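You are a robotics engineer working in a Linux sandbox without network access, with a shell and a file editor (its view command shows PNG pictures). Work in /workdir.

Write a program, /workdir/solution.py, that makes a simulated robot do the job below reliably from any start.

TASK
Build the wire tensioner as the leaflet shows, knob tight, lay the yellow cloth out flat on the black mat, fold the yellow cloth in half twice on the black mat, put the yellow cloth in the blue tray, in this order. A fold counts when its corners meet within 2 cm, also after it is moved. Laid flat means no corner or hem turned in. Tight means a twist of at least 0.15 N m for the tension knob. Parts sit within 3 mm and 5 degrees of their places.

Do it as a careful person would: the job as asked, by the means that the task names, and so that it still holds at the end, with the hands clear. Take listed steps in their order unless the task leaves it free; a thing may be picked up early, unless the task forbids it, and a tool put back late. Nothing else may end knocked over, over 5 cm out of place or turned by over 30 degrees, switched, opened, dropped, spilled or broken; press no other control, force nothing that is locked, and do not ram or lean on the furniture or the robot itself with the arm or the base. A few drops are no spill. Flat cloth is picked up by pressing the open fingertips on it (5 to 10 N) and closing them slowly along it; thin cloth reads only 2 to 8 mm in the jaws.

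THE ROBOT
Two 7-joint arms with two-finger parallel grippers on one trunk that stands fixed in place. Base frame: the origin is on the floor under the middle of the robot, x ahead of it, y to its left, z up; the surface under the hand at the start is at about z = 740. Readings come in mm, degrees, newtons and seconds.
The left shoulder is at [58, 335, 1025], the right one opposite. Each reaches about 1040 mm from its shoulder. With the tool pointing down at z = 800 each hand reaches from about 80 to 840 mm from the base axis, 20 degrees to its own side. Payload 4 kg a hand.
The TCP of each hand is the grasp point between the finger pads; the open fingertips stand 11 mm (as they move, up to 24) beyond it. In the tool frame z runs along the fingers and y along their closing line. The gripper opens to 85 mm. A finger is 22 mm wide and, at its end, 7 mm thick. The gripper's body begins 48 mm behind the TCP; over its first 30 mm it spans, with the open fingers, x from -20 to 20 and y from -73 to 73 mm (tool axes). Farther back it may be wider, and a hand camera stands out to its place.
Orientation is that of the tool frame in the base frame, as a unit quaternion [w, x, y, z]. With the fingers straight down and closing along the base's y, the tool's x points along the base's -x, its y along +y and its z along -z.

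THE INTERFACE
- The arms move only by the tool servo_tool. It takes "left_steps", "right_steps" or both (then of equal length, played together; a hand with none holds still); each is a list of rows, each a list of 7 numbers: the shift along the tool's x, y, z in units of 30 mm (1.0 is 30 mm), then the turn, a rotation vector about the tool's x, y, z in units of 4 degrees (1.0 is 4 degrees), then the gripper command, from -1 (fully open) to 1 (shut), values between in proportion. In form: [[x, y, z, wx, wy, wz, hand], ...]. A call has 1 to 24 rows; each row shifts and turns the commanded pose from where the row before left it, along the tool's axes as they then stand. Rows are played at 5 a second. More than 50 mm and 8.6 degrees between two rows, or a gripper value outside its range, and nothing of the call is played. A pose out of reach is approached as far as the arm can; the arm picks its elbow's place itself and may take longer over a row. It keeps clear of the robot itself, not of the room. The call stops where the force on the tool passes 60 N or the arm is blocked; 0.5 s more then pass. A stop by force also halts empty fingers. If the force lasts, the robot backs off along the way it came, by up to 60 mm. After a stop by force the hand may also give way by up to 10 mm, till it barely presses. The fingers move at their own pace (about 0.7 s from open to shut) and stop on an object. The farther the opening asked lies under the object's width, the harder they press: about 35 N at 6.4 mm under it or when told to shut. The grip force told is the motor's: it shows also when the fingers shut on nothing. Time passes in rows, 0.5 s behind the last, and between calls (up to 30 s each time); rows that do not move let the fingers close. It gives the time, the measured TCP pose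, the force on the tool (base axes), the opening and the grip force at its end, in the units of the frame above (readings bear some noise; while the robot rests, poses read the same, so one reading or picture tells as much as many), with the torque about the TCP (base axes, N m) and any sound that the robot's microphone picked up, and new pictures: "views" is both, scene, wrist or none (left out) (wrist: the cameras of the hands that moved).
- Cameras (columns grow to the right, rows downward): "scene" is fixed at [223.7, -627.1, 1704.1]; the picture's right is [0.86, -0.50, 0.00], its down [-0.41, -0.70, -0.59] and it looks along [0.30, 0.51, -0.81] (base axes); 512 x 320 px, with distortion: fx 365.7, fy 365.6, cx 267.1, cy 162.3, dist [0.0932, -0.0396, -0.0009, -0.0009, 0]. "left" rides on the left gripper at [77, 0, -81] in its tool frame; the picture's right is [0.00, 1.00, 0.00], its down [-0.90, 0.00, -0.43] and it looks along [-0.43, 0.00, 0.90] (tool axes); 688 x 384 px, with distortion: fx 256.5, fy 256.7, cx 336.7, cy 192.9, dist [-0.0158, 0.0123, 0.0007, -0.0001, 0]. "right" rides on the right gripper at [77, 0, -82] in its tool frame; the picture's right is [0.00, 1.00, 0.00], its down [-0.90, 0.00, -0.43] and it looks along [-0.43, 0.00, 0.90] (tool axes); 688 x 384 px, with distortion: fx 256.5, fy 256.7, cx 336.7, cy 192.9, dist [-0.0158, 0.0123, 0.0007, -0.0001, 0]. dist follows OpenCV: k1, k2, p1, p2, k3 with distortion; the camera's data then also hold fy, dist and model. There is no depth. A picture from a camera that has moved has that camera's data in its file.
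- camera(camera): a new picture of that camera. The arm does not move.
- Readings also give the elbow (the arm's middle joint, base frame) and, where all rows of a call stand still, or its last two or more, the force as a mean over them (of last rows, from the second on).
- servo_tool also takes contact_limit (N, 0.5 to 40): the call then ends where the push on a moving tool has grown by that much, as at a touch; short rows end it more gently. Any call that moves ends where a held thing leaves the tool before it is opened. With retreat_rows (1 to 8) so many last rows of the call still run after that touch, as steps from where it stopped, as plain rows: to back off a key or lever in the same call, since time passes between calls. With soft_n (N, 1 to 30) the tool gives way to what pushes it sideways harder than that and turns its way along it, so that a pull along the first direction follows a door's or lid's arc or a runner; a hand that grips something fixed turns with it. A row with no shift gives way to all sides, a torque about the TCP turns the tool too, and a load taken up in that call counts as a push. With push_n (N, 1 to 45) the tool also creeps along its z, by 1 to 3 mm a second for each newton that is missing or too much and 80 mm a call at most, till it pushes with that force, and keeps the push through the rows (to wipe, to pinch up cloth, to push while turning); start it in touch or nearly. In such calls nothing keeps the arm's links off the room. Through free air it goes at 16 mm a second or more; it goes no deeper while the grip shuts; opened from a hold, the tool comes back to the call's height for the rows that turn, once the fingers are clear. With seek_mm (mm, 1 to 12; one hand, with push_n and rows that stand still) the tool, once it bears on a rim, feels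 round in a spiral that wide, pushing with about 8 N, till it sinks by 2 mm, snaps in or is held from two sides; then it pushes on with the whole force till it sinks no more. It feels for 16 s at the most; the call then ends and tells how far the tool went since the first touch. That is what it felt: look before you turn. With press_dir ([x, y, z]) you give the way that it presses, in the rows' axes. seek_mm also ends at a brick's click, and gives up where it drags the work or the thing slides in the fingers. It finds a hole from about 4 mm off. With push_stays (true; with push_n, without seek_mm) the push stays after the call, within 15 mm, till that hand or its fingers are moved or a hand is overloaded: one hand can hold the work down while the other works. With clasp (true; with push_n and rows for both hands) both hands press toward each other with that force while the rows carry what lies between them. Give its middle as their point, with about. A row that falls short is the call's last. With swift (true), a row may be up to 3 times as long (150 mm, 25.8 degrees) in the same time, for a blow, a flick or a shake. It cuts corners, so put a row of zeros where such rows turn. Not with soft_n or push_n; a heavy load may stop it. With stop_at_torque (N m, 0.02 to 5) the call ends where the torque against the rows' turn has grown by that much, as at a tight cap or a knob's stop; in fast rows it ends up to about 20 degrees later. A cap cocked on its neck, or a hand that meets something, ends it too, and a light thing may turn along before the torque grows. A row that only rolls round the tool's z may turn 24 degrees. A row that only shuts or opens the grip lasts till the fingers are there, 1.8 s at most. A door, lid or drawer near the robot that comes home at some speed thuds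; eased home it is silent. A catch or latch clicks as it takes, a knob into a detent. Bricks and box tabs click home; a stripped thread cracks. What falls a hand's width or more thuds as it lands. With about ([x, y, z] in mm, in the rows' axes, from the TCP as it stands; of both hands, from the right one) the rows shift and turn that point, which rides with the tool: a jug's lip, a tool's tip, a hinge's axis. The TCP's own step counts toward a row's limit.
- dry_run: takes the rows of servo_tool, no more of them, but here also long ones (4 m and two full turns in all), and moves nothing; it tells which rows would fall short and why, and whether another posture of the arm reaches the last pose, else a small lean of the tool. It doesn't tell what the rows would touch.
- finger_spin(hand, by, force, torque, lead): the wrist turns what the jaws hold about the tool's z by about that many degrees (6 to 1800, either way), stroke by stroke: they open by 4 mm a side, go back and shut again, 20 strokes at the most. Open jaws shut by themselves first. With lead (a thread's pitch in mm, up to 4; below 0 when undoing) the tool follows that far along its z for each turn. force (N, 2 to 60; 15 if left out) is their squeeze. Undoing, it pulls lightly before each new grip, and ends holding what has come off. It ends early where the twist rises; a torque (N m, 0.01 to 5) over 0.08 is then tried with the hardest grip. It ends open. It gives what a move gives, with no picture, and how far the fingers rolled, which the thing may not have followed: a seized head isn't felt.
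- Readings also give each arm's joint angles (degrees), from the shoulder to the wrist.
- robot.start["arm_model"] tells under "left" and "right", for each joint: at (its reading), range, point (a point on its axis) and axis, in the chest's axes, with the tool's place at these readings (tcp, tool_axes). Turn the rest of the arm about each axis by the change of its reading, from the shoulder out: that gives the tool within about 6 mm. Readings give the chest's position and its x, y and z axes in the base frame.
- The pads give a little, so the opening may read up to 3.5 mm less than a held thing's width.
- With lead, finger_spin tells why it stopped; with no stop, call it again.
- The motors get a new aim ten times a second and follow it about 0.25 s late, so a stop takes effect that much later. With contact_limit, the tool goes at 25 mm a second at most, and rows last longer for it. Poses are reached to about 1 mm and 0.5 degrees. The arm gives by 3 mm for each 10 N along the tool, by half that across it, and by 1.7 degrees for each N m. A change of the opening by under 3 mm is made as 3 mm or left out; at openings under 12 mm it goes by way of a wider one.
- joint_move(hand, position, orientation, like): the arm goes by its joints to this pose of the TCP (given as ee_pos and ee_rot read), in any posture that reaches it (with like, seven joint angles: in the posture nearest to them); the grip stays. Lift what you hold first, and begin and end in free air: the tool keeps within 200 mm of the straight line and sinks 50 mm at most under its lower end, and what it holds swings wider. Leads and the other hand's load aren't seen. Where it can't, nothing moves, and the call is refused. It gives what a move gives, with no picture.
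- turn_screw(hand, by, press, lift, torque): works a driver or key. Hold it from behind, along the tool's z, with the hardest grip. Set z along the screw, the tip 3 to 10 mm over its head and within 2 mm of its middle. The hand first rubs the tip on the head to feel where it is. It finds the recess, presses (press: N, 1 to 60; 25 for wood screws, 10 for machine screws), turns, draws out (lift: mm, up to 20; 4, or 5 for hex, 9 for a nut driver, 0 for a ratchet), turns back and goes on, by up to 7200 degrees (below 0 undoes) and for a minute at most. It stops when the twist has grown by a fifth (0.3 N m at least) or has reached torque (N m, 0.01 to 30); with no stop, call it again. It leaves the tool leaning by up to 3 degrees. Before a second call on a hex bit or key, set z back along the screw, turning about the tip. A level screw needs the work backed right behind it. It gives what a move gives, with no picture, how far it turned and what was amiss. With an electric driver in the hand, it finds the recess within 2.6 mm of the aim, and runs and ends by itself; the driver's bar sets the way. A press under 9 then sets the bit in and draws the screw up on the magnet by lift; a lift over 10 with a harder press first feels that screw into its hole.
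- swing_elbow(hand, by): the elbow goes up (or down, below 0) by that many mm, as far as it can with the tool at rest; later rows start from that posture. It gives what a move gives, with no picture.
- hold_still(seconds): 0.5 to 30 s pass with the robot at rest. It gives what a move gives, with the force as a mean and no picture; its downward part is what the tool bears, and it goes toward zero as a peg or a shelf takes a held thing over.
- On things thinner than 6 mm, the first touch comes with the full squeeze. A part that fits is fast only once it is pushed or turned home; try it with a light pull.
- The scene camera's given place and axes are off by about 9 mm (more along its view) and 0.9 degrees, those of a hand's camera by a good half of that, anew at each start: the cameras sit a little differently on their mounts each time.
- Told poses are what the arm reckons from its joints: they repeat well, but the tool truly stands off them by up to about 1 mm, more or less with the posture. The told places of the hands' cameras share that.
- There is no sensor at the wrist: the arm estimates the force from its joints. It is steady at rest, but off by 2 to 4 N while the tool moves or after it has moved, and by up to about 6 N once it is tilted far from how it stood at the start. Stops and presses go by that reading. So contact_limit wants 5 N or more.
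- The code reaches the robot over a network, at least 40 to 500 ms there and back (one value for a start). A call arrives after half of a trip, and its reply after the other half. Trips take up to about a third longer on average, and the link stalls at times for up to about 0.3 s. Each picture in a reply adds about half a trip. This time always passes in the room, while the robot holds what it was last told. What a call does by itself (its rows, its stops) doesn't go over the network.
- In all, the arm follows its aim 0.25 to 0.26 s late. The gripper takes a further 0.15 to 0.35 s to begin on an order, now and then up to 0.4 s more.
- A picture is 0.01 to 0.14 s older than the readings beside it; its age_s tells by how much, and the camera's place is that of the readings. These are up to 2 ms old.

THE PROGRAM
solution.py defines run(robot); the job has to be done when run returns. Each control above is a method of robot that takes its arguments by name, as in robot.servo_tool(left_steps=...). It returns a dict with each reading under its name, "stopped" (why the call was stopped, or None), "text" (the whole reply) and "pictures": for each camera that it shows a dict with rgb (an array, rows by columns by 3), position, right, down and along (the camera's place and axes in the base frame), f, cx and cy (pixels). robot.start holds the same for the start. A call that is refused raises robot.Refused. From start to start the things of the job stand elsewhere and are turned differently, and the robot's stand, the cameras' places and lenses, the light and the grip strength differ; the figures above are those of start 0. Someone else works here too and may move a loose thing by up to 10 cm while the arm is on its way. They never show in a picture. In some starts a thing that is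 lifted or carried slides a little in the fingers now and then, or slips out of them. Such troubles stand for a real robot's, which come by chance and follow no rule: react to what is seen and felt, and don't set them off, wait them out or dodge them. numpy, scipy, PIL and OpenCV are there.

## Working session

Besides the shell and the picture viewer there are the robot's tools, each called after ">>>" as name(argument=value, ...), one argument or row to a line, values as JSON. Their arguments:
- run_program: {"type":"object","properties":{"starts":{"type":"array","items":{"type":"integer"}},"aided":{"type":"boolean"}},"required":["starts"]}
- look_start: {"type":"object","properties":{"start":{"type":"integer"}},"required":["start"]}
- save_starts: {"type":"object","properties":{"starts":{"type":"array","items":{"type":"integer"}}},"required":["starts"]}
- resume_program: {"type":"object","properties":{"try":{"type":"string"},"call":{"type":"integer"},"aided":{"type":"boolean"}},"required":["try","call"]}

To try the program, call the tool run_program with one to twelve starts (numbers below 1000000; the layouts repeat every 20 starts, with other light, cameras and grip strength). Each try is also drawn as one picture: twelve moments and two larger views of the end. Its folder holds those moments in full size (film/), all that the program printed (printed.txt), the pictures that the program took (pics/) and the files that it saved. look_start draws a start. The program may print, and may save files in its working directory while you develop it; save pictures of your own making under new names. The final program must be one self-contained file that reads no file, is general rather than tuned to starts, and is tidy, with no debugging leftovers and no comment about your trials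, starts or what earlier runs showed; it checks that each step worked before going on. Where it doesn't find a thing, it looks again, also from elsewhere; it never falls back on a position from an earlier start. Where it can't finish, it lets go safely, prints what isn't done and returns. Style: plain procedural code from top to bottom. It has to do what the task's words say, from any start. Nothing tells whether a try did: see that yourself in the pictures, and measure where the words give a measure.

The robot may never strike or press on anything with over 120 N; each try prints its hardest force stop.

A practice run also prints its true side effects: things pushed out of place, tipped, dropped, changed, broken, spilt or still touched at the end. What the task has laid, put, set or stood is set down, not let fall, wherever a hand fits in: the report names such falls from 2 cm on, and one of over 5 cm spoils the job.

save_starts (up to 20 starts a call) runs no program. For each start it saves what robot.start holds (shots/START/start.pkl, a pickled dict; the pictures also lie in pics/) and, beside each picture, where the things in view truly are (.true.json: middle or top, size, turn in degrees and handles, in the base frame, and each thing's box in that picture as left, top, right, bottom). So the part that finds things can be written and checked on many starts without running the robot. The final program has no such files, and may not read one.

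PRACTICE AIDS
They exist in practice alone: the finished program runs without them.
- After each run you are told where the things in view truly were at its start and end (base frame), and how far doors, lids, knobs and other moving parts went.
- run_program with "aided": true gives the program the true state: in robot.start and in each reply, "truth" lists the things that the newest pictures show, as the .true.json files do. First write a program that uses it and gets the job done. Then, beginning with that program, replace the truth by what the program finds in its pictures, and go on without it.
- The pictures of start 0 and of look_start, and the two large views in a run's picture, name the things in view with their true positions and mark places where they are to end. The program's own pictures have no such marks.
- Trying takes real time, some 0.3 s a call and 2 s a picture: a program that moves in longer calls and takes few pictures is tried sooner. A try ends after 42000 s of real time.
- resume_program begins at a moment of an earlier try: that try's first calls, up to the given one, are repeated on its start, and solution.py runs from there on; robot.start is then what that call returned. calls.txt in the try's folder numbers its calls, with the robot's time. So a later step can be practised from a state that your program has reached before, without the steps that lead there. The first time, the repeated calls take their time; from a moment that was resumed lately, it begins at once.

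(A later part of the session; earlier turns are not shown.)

View /workdir/tmp/m.png

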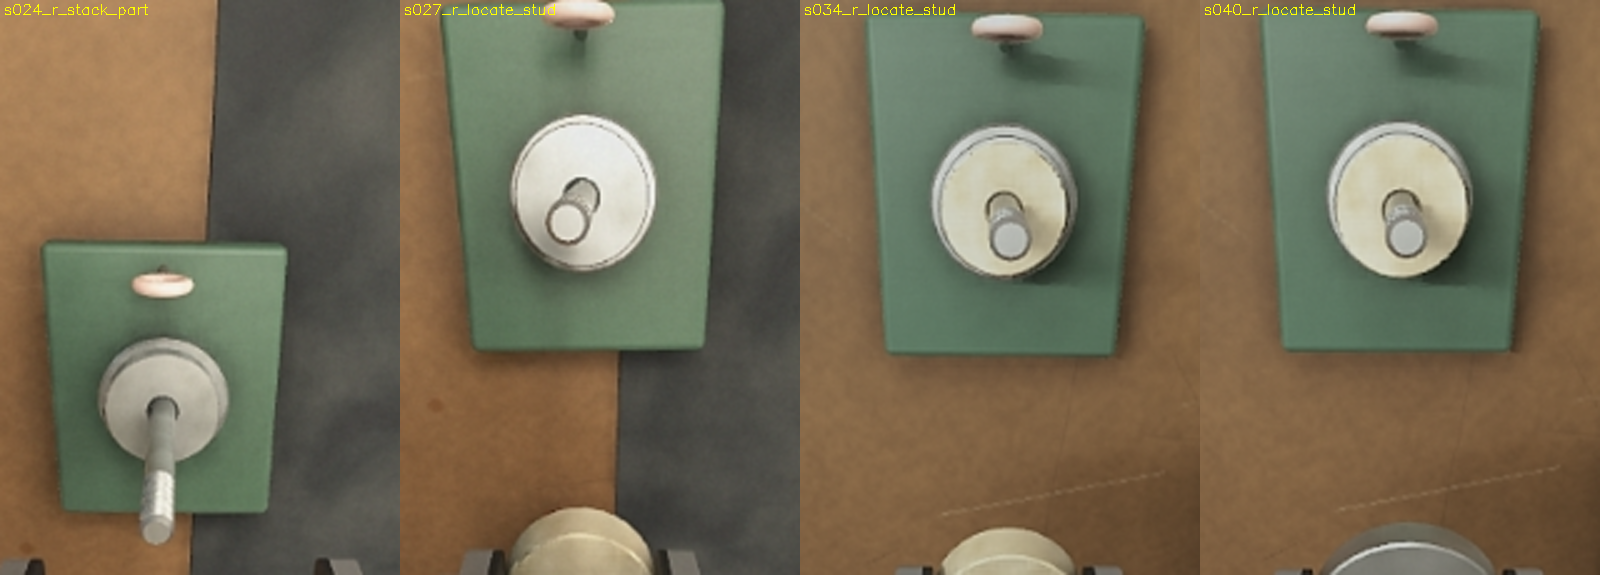

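```bash
cd /workdir; ls dev; wc -l dev/*.py; cat dev/p1_core.py
```

```text
dbg.py
e1.py
e2.py
e3.py
e4.py
e5.py
e6.py
last.sh
lg.sh
lib0.py
mk.sh
mont.py
off.py
p1_core.py
p2_survey.py
p3_parts.py
p4_tensioner.py
t_parts.py
   35 dev/dbg.py
   29 dev/e1.py
   22 dev/e2.py
   25 dev/e3.py
   10 dev/e4.py
   25 dev/e5.py
   17 dev/e6.py
   86 dev/lib0.py
   18 dev/mont.py
   23 dev/off.py
  297 dev/p1_core.py
  155 dev/p2_survey.py
  128 dev/p3_parts.py
  224 dev/p4_tensioner.py
   28 dev/t_parts.py
 1122 total
"""Build the wire tensioner, lay the cloth out flat, fold it twice and put it in the tray.

Lengths are in mm, angles in degrees and forces in newtons, all in the base frame.
A pose is [x, y, z, yaw, lean about x, lean about y]; all angles zero is fingers straight down.
"""
import cv2
import numpy as np
from scipy import ndimage
from scipy.optimize import least_squares
from scipy.spatial.transform import Rotation

HANDS = ("left", "right")
SIDE = {"left": 1, "right": -1}
DOWN = np.diag([-1.0, 1.0, -1.0])
CAMERA_OFFSET = 77.0

bot = None
arm = {hand: {"pose": np.zeros(6), "grip": -1.0, "mount": np.zeros(6)} for hand in HANDS}
world = {"table": 740.0, "mat_z": 742.0, "wood": np.array([130.0, 90.0, 55.0]), "parts": [], "foot": None}


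class Trouble(Exception):
    """A step that could not be done."""


# ---------------------------------------------------------------- geometry

def unit(v):
    v = np.asarray(v, float)
    return v / max(np.linalg.norm(v), 1e-9)


def heading(angle):
    return np.array([np.cos(np.radians(angle)), np.sin(np.radians(angle))])


def bearing(v):
    return float(np.degrees(np.arctan2(v[1], v[0])))


def wrap(angle, period=360.0):
    return (angle + period / 2) % period - period / 2


def distance(a, b):
    return float(np.linalg.norm(np.asarray(a, float)[:2] - np.asarray(b, float)[:2]))


def pose_at(xy, z, yaw, lean=(0.0, 0.0)):
    return np.array([xy[0], xy[1], z, yaw, lean[0], lean[1]], float)


def lean_toward(direction, angle):
    """The lean that swings the fingertips toward a level direction."""
    d = unit(direction[:2])
    return angle * np.array([d[1], -d[0]])


def axes_of(pose):
    lean = Rotation.from_rotvec([pose[4], pose[5], 0.0], degrees=True)
    return (lean * Rotation.from_euler("z", pose[3], degrees=True)).as_matrix() @ DOWN


def pose_from(position, quaternion, near_yaw):
    axes = Rotation.from_quat([*quaternion[1:], quaternion[0]]).as_matrix()
    lean = lean_toward(axes[:, 2], np.degrees(np.arccos(np.clip(-axes[2, 2], -1, 1))))
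    upright = Rotation.from_rotvec([*-lean, 0.0], degrees=True).as_matrix() @ axes
    return pose_at(position, position[2], near_yaw + wrap(bearing(-upright[:, 0]) - near_yaw), lean)


def tip_reach(gap):
    """How far the fingertips stand beyond the TCP at this opening."""
    return float(np.interp(gap, [0, 17, 25, 34, 42, 55, 68, 85], [24.3, 24.5, 24.2, 23.3, 22.5, 20.1, 17, 11]))


def grip_for(gap):
    return float(np.clip(1 - gap / 42.5, -1, 1))


def wrist_yaws(hand, xy, yaw, period=180.0):
    """The yaws, a period apart, that the wrist reaches at this place; the nearest to its present one first."""
    middle = bearing([xy[0] - 58, xy[1] - 335 * SIDE[hand]]) + 165 * SIDE[hand]
    options = [yaw + k * period for k in range(-12, 13) if abs(yaw + k * period - middle) <= 150]
    return sorted(options, key=lambda option: abs(option - arm[hand]["pose"][3]))


# ---------------------------------------------------------------- motion

def note(reply):
    """Keep the readings of a reply."""
    for hand in HANDS:
        if hand + "_ee_pos" in reply:
            state = arm[hand]
            state["pose"] = pose_from(reply[hand + "_ee_pos"], reply[hand + "_ee_rot"], state["pose"][3])
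            state["gap"] = reply[hand + "_finger_gap"]
            state["squeeze"] = reply[hand + "_gripper_force"]
            state["force"] = np.array(reply.get(hand + "_mean force", reply[hand + "_force"]), float)
            state["torque"] = np.array(reply[hand + "_ft_torque"], float)
            state["joints"] = np.array(reply[hand + "_joint angles"], float)
    return reply


def row_between(a, b, grip):
    axes = axes_of(a)
    turn = Rotation.from_matrix(axes.T @ axes_of(b)).as_rotvec(degrees=True)
    return [float(v) for v in (*(axes.T @ (b[:3] - a[:3]) / 30), *(turn / 4), grip)]


def plan(paths, step):
    """Cut the hands' paths (equally many poses each) into equally many short steps."""
    tracks = {hand: [arm[hand]["pose"]] for hand in paths}
    for goals in zip(*paths.values()):
        moves = [np.asarray(goal, float) - tracks[hand][-1] for hand, goal in zip(paths, goals)]
        count = max(max(np.linalg.norm(m[:3]) / step, (abs(m[3]) + np.hypot(m[4], m[5])) / 8.3) for m in moves)
        count = max(1, int(np.ceil(count)))
        for hand, m in zip(paths, moves):
            start = tracks[hand][-1]
            tracks[hand] += [start + m * (k + 1) / count for k in range(count)]
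    return tracks


def follow(paths, step=40.0, **options):
    """Move the hands along their paths together. Returns why the motion stopped, or None."""
    tracks = plan(paths, step)
    count = len(next(iter(tracks.values()))) - 1
    for first in range(0, count, 24):
        last = min(first + 24, count)
        steps = {}
        for hand, track in tracks.items():
            steps[hand + "_steps"] = [row_between(track[k], track[k + 1], arm[hand]["grip"]) for k in range(first, last)]
            arm[hand]["pose"] = (track[first] + track[last]) / 2
        reply = note(bot.servo_tool(**steps, **options))
        if reply["stopped"]:
            return reply["stopped"]
    return None


def miss(hand, pose):
    """How far the hand is from a pose, a degree counted as a millimetre."""
    return float(np.linalg.norm(arm[hand]["pose"] - pose))


def go(hand, *path, step=40.0, within=4.0):
    """Move one hand through free air and make sure that it arrives."""
    stopped = follow({hand: path}, step)
    for _ in range(3):
        if stopped or miss(hand, path[-1]) <= within:
            break
        stopped = follow({hand: path[-1:]}, step)
    return miss(hand, path[-1]) <= max(within, 2.0)


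def at_height(hand, z):
    pose = arm[hand]["pose"].copy()
    pose[2] = z
    return pose


def travel(hand, pose, height, **options):
    """Rise to at least this height, cross over and come down to the pose."""
    path = [at_height(hand, height)] if arm[hand]["pose"][2] < height - 3 else []
    if pose[2] < height:
        path.append(pose_at(pose, height, pose[3], pose[4:]))
    return go(hand, *path, pose, **options)


def set_jaws(gaps, rows=1, **options):
    """Bring the jaws to these openings, evenly over so many rows."""
    steps = {}
    for hand, gap in gaps.items():
        grips = np.linspace(arm[hand]["grip"], grip_for(gap), rows + 1)[1:]
        steps[hand + "_steps"] = [[0.0] * 6 + [float(g)] for g in grips]
        arm[hand]["grip"] = grip_for(gap)
    return note(bot.servo_tool(**steps, **options))


def hold(hand, rows, **options):
    """Rows that stand still, for the options that press or feel."""
    return note(bot.servo_tool(**{hand + "_steps": [[0.0] * 6 + [arm[hand]["grip"]]] * rows}, **options))


def rest(seconds=0.5):
    return note(bot.hold_still(seconds=seconds))


def park_pose(hand):
    return pose_at([380, 430 * SIDE[hand]], 1060, 90 * SIDE[hand])


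def reset_posture(hand):
    """Bring the arm by its joints to its parking pose, elbow up and wrist well inside its range."""
    pose = park_pose(hand)
    x, y, z, w = Rotation.from_matrix(axes_of(pose)).as_quat()
    arm[hand]["pose"] = pose
    note(bot.joint_move(hand=hand, position=[float(v) for v in pose[:3]], orientation=[w, x, y, z],
                        like=[-35, 12, -25, 98, 5, 72, 85]))


def park(hand):
    travel(hand, park_pose(hand), 960, step=48, within=15)


def feel_surface(hand, xy):
    """The height of the bare surface here, by a touch with the shut fingers."""
    yaw = arm[hand]["pose"][3]
    arm[hand]["grip"] = 1.0
    travel(hand, pose_at(xy, world["table"] + 45, yaw), 900)
    if not follow({hand: [pose_at(xy, world["table"] + 5, yaw)]}, 2.5, contact_limit=7):
        raise Trouble("no surface under the hand")
    return arm[hand]["pose"][2] - tip_reach(0)


# ---------------------------------------------------------------- cameras

def shoot(hand):
    """A picture from a hand's camera, with the pose and opening that the hand had."""
    picture = dict(bot.camera(camera=hand)["pictures"][hand])
    picture.update(hand=hand, pose=arm[hand]["pose"].copy(), gap=arm[hand]["gap"])
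    return picture


def camera_frame(picture, mount=None):
    """The camera's place and its axes (as columns), corrected for how it sits on its mount."""
    mount = arm[picture["hand"]]["mount"] if mount is None else mount
    axes = np.column_stack([picture["right"], picture["down"], picture["along"]])
    return picture["position"] + axes @ mount[:3], axes @ Rotation.from_rotvec(mount[3:], degrees=True).as_matrix()


def project(picture, points, mount=None):
    place, axes = camera_frame(picture, mount)
    seen = (np.asarray(points, float) - place) @ axes
    depth = np.maximum(seen[..., 2], 1.0)
    x, y = np.clip(seen[..., 0] / depth, -2, 2), np.clip(seen[..., 1] / depth, -2, 2)
    k1, k2, p1, p2, k3 = picture["dist"]
    r2 = x * x + y * y
    scale = 1 + r2 * (k1 + r2 * (k2 + r2 * k3))
    u = x * scale + 2 * p1 * x * y + p2 * (r2 + 2 * x * x)
    v = y * scale + p1 * (r2 + 2 * y * y) + 2 * p2 * x * y
    return np.stack([picture["f"] * u + picture["cx"], picture["fy"] * v + picture["cy"]], -1)


def rays(picture, pixels, mount=None):
    """The camera's place and the directions in which it sees these pixels."""
    place, axes = camera_frame(picture, mount)
    lens = np.array([[picture["f"], 0, picture["cx"]], [0, picture["fy"], picture["cy"]], [0, 0, 1]])
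    flat = cv2.undistortPoints(np.asarray(pixels, float).reshape(-1, 1, 2), lens, np.asarray(picture["dist"], float))
    return place, np.column_stack([flat.reshape(-1, 2), np.ones(len(flat))]) @ axes.T


def on_level(picture, pixels, z, mount=None):
    place, directions = rays(picture, pixels, mount)
    return place + directions * ((z - place[2]) / directions[:, 2])[:, None]


def with_z(points, z):
    points = np.asarray(points, float)
    return np.concatenate([points[..., :2], np.full(points.shape[:-1] + (1,), float(z))], -1)


def sample(image, pixels):
    pixels = np.asarray(pixels, np.float32)
    grid = pixels.reshape(-1, pixels.shape[-2], 2)
    values = cv2.remap(image, grid[..., 0], grid[..., 1], cv2.INTER_LINEAR)
    return values.reshape(pixels.shape[:-1] + image.shape[2:])


def clear_of_fingers(picture):
    """1 where the hand's own fingers do not hide the picture."""
    height, width = picture["rgb"].shape[:2]
    mask = np.ones((height, width), np.float32)
    half = picture["gap"] / 2
    for side in (-1, 1):
        outline = [(half * 1.85 - 24, 196 + half * 0.6), (half * 2.15 + 42, 196 + half * 0.6),
                   (half * 3.3 + 70, 255 + half * 1.1), (half * 3.0 + 240, 345 + half * 0.4),
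                   (half * 3.0 + 240, height), (half * 1.85 - 24, height)]
        cv2.fillPoly(mask, [np.int32([(picture["cx"] + side * u, v) for u, v in outline])], 0)
    mask[-32:, 200:-200] = 0
    mask[[0, -1]] = 0
    mask[:, [0, -1]] = 0
    return mask


def top_view(picture, centre, half, z, scale=1.0):
    """The level z seen from straight above: rows run along x, columns along y, scale mm apart.

    Returns the colours, where they are valid, and the place of the first pixel."""
    offsets = np.arange(-half, half + scale / 2, scale)
    grid = np.stack(np.meshgrid(centre[0] + offsets, centre[1] + offsets, indexing="ij"), -1)
    pixels = project(picture, with_z(grid, z))
    return sample(picture["rgb"].astype(np.float32), pixels), sample(clear_of_fingers(picture), pixels) > 0.99, grid[0, 0]


def viewing_pose(xy, height, yaw, back=0.0):
    """The pose that holds the camera this high straight over a place, the tool tipped back by so much."""
    pose = pose_at(xy, height, yaw, lean_toward(heading(yaw), -back))
    pose[:3] -= axes_of(pose) @ [CAMERA_OFFSET, 0, -81]
    return pose
```

```bash
cd /workdir/dev; cat p2_survey.py p3_parts.py
```

```text
# ---------------------------------------------------------------- the mat and the cameras' mounts

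def lab_of(rgb):
    return cv2.cvtColor(np.ascontiguousarray(rgb, np.float32) / 255, cv2.COLOR_RGB2Lab)


def blur(image, sigma):
    return cv2.GaussianBlur(np.asarray(image, np.float32), (0, 0), sigma)


def disc_kernel(radius):
    return cv2.getStructuringElement(cv2.MORPH_ELLIPSE, (2 * radius + 1, 2 * radius + 1))


def opened(mask, radius):
    return cv2.morphologyEx(mask.astype(np.uint8), cv2.MORPH_OPEN, disc_kernel(radius)) > 0


def closed(mask, radius):
    return cv2.morphologyEx(mask.astype(np.uint8), cv2.MORPH_CLOSE, disc_kernel(radius)) > 0


def largest(mask):
    labels, count = ndimage.label(mask)
    return labels == 1 + np.argmax(np.bincount(labels.ravel())[1:]) if count else mask


def rectangle_of(mask, origin, scale):
    """The smallest rectangle round a mask of a top view: middle, sides, and the bearing of its first side (within 45)."""
    middle, sides, angle = cv2.minAreaRect(np.argwhere(mask).astype(np.float32))
    turned = wrap(angle, 90)
    if abs(wrap(angle - turned, 180)) > 45:
        sides = sides[::-1]
    return {"middle": origin + scale * np.array(middle), "sides": scale * (np.array(sides) + 1), "yaw": turned}


def within_rectangle(points, rectangle):
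    """How deep the points lie inside a rectangle; below zero outside it."""
    offsets = np.asarray(points, float)[..., :2] - rectangle["middle"]
    along = np.stack([offsets @ heading(rectangle["yaw"]), offsets @ heading(rectangle["yaw"] + 90)], -1)
    return (rectangle["sides"] / 2 - np.abs(along)).min(-1)


def find_mat(pictures):
    """The big dark rectangle on the wooden top, or None."""
    votes = 0
    for picture in pictures:
        rgb, valid, origin = top_view(picture, (550, 0), 500, world["mat_z"], 2.0)
        rgb = blur(rgb, 1.0) + 4
        wooden = np.log(rgb[..., 0] / rgb[..., 2]) > 0.3
        dark = ~wooden & (rgb.max(-1) < 1.6 * rgb.min(-1)) & (rgb.mean(-1) < 135)
        votes = votes + valid * np.where(dark, 1, -1)
    labels, count = ndimage.label(opened(votes > 0, 12))
    for label in range(1, count + 1):
        region = ndimage.binary_fill_holes(labels == label)
        mat = rectangle_of(region, origin, 2.0)
        full = region.sum() * 4 / mat["sides"].prod()
        if full > 0.88 and 370 < mat["sides"].min() and mat["sides"].max() < 500 and mat["middle"][0] > 330:
            return mat
    return None


def matching_spots(pictures, mount):
    """Pixels at which two pictures show the same spot of the mat's mottling."""
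    views = []
    for picture in pictures:
        arm[picture["hand"]]["mount"] = mount
        rgb, valid, origin = top_view(picture, world["mat"]["middle"], 200, world["mat_z"])
        grey = np.log(rgb.mean(-1) + 8)
        views.append((blur(grey, 1.5) - blur(grey, 6), valid))
    matches, size, reach = [], 24, 18
    for i, j in zip(*np.triu_indices(len(pictures), 1)):
        spots = []
        for row in range(size + reach, 400 - size - reach, 22):
            for column in range(size + reach, 400 - size - reach, 22):
                near = np.s_[row - size:row + size + 1, column - size:column + size + 1]
                wide = np.s_[row - size - reach:row + size + reach + 1, column - size - reach:column + size + reach + 1]
                if not (views[i][1][near].all() and views[j][1][near].all()) or views[i][0][near].std() > 0.08:
                    continue
                fit = cv2.matchTemplate(views[j][0][wide], views[i][0][near], cv2.TM_CCOEFF_NORMED)
                a, b = np.unravel_index(fit.argmax(), fit.shape)
                if fit[a, b] > 0.7 and 0 < min(a, b) and max(a, b) < 2 * reach:
                    shift = np.array([a + vertex(fit[a - 1:a + 2, b]), b + vertex(fit[a, b - 1:b + 2])]) - reach
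                    spots.append([origin + (row, column), origin + (row, column) + shift])
        if spots:
            spots = with_z(spots, world["mat_z"])
            matches.append((i, j, project(pictures[i], spots[:, 0]), project(pictures[j], spots[:, 1])))
    return matches


def vertex(three):
    """Where the parabola through three evenly spaced values peaks, from the middle one."""
    bend = three[0] - 2 * three[1] + three[2]
    return 0.5 * (three[0] - three[2]) / bend if bend < 0 else 0.0


def fit_mount(pictures):
    """The camera's shift and turn on its mount that make all the pictures of the mat agree; and how well they do."""
    mount, spread = np.zeros(6), np.inf
    for _ in range(2):
        matches = matching_spots(pictures, mount)
        if sum(len(match[2]) for match in matches) < 30:
            return np.zeros(6), np.inf

        def errors(guess):
            apart = [on_level(pictures[i], a, world["mat_z"], guess) - on_level(pictures[j], b, world["mat_z"], guess)
                     for i, j, a, b in matches]
            return np.concatenate([np.vstack(apart)[:, :2].ravel(), guess * [0.05, 0.05, 0.05, 0.5, 0.5, 0.5]])

        fit = least_squares(errors, mount, loss="soft_l1", f_scale=0.5)
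        mount, spread = fit.x, float(np.median(np.abs(fit.fun)))
    return mount, spread


def look_for_mat(hand):
    """Look down from high up, from one place after another, till the whole mat is seen."""
    pictures = []
    for x, y in ((520, -20), (520, 150), (400, -120), (620, 60)):
        go(hand, viewing_pose((x, y), 1200, 90 * SIDE[hand], 15), step=48, within=15)
        pictures.append(shoot(hand))
        world["mat"] = find_mat(pictures) if len(pictures) > 1 else None
        if world["mat"]:
            return pictures
    raise Trouble("the black mat was not found")


def calibrate(hand):
    """Find how the hand's camera sits on its mount, from several views of the bare mat."""
    pictures = []
    for shift in (20, 60):
        for x, height, yaw in ((-85, 165, 90), (85, 165, 90), (0, 95, 90), (0, 95, 15), (0, 165, 105), (0, 130, 195)):
            go(hand, pose_at(world["mat"]["middle"] + (x, shift), world["table"] + height, yaw * SIDE[hand]))
            pictures.append(shoot(hand))
        arm[hand]["mount"], spread = fit_mount(pictures)
        log("mount", hand, arm[hand]["mount"].round(2).tolist(), spread)
        if spread < 0.6:
            return
    raise Trouble("the %s hand's camera could not be checked against the mat" % hand)


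def survey():
    """Find the mat and its height, and calibrate both hand cameras on it."""
    for hand in HANDS:
        reset_posture(hand)
    pictures = look_for_mat("left")
    world["mat_z"] = feel_surface("left", world["mat"]["middle"]) + 0.3
    world["table"] = world["mat_z"] - 2
    arm["left"]["grip"] = -1.0
    calibrate("left")
    world["mat"] = find_mat(pictures) or world["mat"]
    park("left")
    calibrate("right")
    log("mat", world["mat"], world["mat_z"])


# ---------------------------------------------------------------- seeing the tensioner's parts

PARTS = {
    "pressure disc": {"radius": 19.0, "height": 8.0, "squeeze": 38.0},
    "felt pad": {"radius": 17.0, "height": 10.0, "squeeze": 6.0},
    "buffer sleeve": {"radius": 11.0, "height": 22.0, "squeeze": 5.0},
    "thrust collar": {"radius": 13.0, "height": 9.0, "squeeze": 26.0},
    "tension knob": {"radius": 16.5, "height": 16.0, "squeeze": 33.0},
}
LEAFLET_ORDER = ["pressure disc", "felt pad", "felt pad", "pressure disc", "buffer sleeve", "thrust collar", "tension knob"]
HOLE_RADIUS = 4.7
PLATE_SIDES = np.array([100.0, 80.0])
PLATE_HEIGHT, HUB_HEIGHT, STUD_HEIGHT = 12.0, 20.0, 103.0
HUB_RADIUS, STUD_RADIUS = 22.0, 3.7


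def edge_field(rgb, valid, sigma):
    """Each pixel's edge as a complex number: twice the edge's bearing, and a length near 1 for any clear edge."""
    tones = blur(np.log(rgb + 12), sigma)
    down, across = np.gradient(tones, axis=(0, 1))
    field = ((down + 1j * across) ** 2).sum(-1)
    return field / (np.abs(field) + 0.002) * ndimage.binary_erosion(valid, iterations=2)


def ring_response(field, radius):
    """How fully a circle of this radius, round each pixel, runs along edges."""
    span = np.arange(-int(radius) - 3, int(radius) + 4)
    offset = span[:, None] + 1j * span[None, :]
    weight = np.exp(-0.5 * ((np.abs(offset) - radius) / 0.8) ** 2)
    kernel = weight / weight.sum() * np.exp(2j * np.angle(offset))
    return sum(cv2.filter2D(np.float32(part(field)), -1, np.float32(part(kernel))) for part in (np.real, np.imag))


def kind_by_colour(colour, wood):
    """The parts that can have this colour, judged against the wooden top in the same light."""
    red, green, blue = np.log((colour + 4) / (wood + 4))
    warmth, yellowness = red - green, green - blue
    if warmth > 0.3:
        return ["buffer sleeve"]
    if yellowness > 0.0 and green > -0.3:
        return ["thrust collar"]
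    if green > 0.2:
        return ["felt pad", "thrust collar", "pressure disc"] if yellowness > -0.26 else ["pressure disc", "felt pad"]
    if warmth > -0.1:
        return []
    return ["tension knob", "pressure disc"] if green > -0.3 else ["tension knob"]


def wood_colour(rgb, valid):
    warm = valid & (np.log((rgb[..., 0] + 4) / (rgb[..., 2] + 4)) > 0.4)
    if warm.sum() > 1500:
        world["wood"] = np.median(rgb[warm], axis=0)
    return world["wood"]


def fit_circle(picture, centre, radius, play, radius_play, normal=(0.0, 0.0, 1.0)):
    """The circle near a given one that runs best along edges in the picture: its centre, its radius and how well (0 to 1)."""
    first = unit(np.cross([0.0, 1.0, 0.0], normal))
    plane = np.array([first, np.cross(normal, first)])
    spokes = heading(np.arange(0, 360, 5)).T
    span = min(1.5 * play + radius_play + 1, radius - 0.5)
    radii = radius + np.arange(-span, 1.5 * play + radius_play + 1, 0.1)
    pixels = project(picture, centre + (spokes @ plane)[:, None] * radii[None, :, None])
    tones = sample(np.log(picture["rgb"].astype(np.float32) + 12), pixels)
    edges = np.linalg.norm(ndimage.gaussian_filter1d(tones, 3, axis=1, order=1, mode="nearest"), axis=-1)
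    edges /= edges.max(1, keepdims=True) + 0.002
    best, coarse = np.array([0.0, 0.0, radius]), 0.5
    for reach, stride in (([play, play, radius_play], coarse), ([coarse, coarse, min(coarse, radius_play)], 0.1)):
        grid = np.meshgrid(*[b + np.arange(-r, r + stride / 2, stride) for b, r in zip(best, reach)])
        tries = np.stack(grid, -1).reshape(-1, 3)
        along = tries[:, :2] @ spokes.T
        hits = along + np.sqrt(np.maximum(tries[:, 2:] ** 2 - (tries[:, :2] ** 2).sum(1)[:, None] + along ** 2, 0))
        index = np.clip(np.round((hits - radii[0]) / 0.1).astype(int), 0, len(radii) - 1)
        scores = edges[np.arange(len(spokes)), index].mean(1)
        best = tries[scores.argmax()]
    return centre + best[:2] @ plane, best[2], float(scores.max())


def surface_under(xy):
    return world["mat_z"] if within_rectangle(xy, world["mat"]) > 0 else world["table"]


def parts_in(picture, centre, half):
    """The parts that lie flat near a place in this picture, the clearest first."""
    found = []
    for kind, shape in PARTS.items():
        rgb, valid, origin = top_view(picture, centre, half, world["table"] + shape["height"])
        field = edge_field(rgb, valid, 0.8)
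        rim, hole = ring_response(field, shape["radius"]), ring_response(field, HOLE_RADIUS)
        score = 0.6 * rim + 0.4 * hole
        wood = wood_colour(rgb, valid)
        for spot in np.argwhere((score > 0.62) & (hole > 0.5) & (score == ndimage.maximum_filter(score, 15))):
            face = spot + (shape["radius"] + HOLE_RADIUS) / 2 * heading(np.arange(0, 360, 15)).T
            kinds = kind_by_colour(np.median(sample(rgb, face[:, ::-1]), axis=0), wood)
            if kind in kinds:
                top = with_z(origin + spot, surface_under(origin + spot) + shape["height"])
                top, radius, _ = fit_circle(picture, top, shape["radius"], 2.0, 2.5)
                doubt = 0.15 * abs(radius - shape["radius"]) + 0.04 * kinds.index(kind)
                found.append({"kind": kind, "top": top, "radius": radius, "score": float(score[tuple(spot)]) - doubt})
    return distinct(found)


def distinct(parts):
    kept = []
    for part in sorted(parts, key=lambda part: -part["score"]):
        if all(distance(part["top"], other["top"]) > 20 for other in kept):
            kept.append(part)
    return kept


def foot_in(picture, centre, half):
    """The green plate of the tensioner's foot in this picture, or None. Its yaw is that of its long side."""
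    rgb, valid, origin = top_view(picture, centre, half, world["table"] + PLATE_HEIGHT)
    wood = wood_colour(rgb, valid)
    red, green, blue = np.moveaxis(np.log((blur(rgb, 1.0) + 4) / (wood + 4)), -1, 0)
    labels, count = ndimage.label(opened(valid & (green - red > 0.37) & (2 * green - red - blue > 0.12), 2))
    for label in range(1, count + 1):
        region = labels == label
        if not 4000 < region.sum() < 9500:
            continue
        plate = rectangle_of(region, origin, 1.0)
        if plate["sides"][1] > plate["sides"][0]:
            plate.update(sides=plate["sides"][::-1], yaw=plate["yaw"] + 90)
        if np.abs(plate["sides"] - PLATE_SIDES).max() < 12:
            return plate
    return None
```

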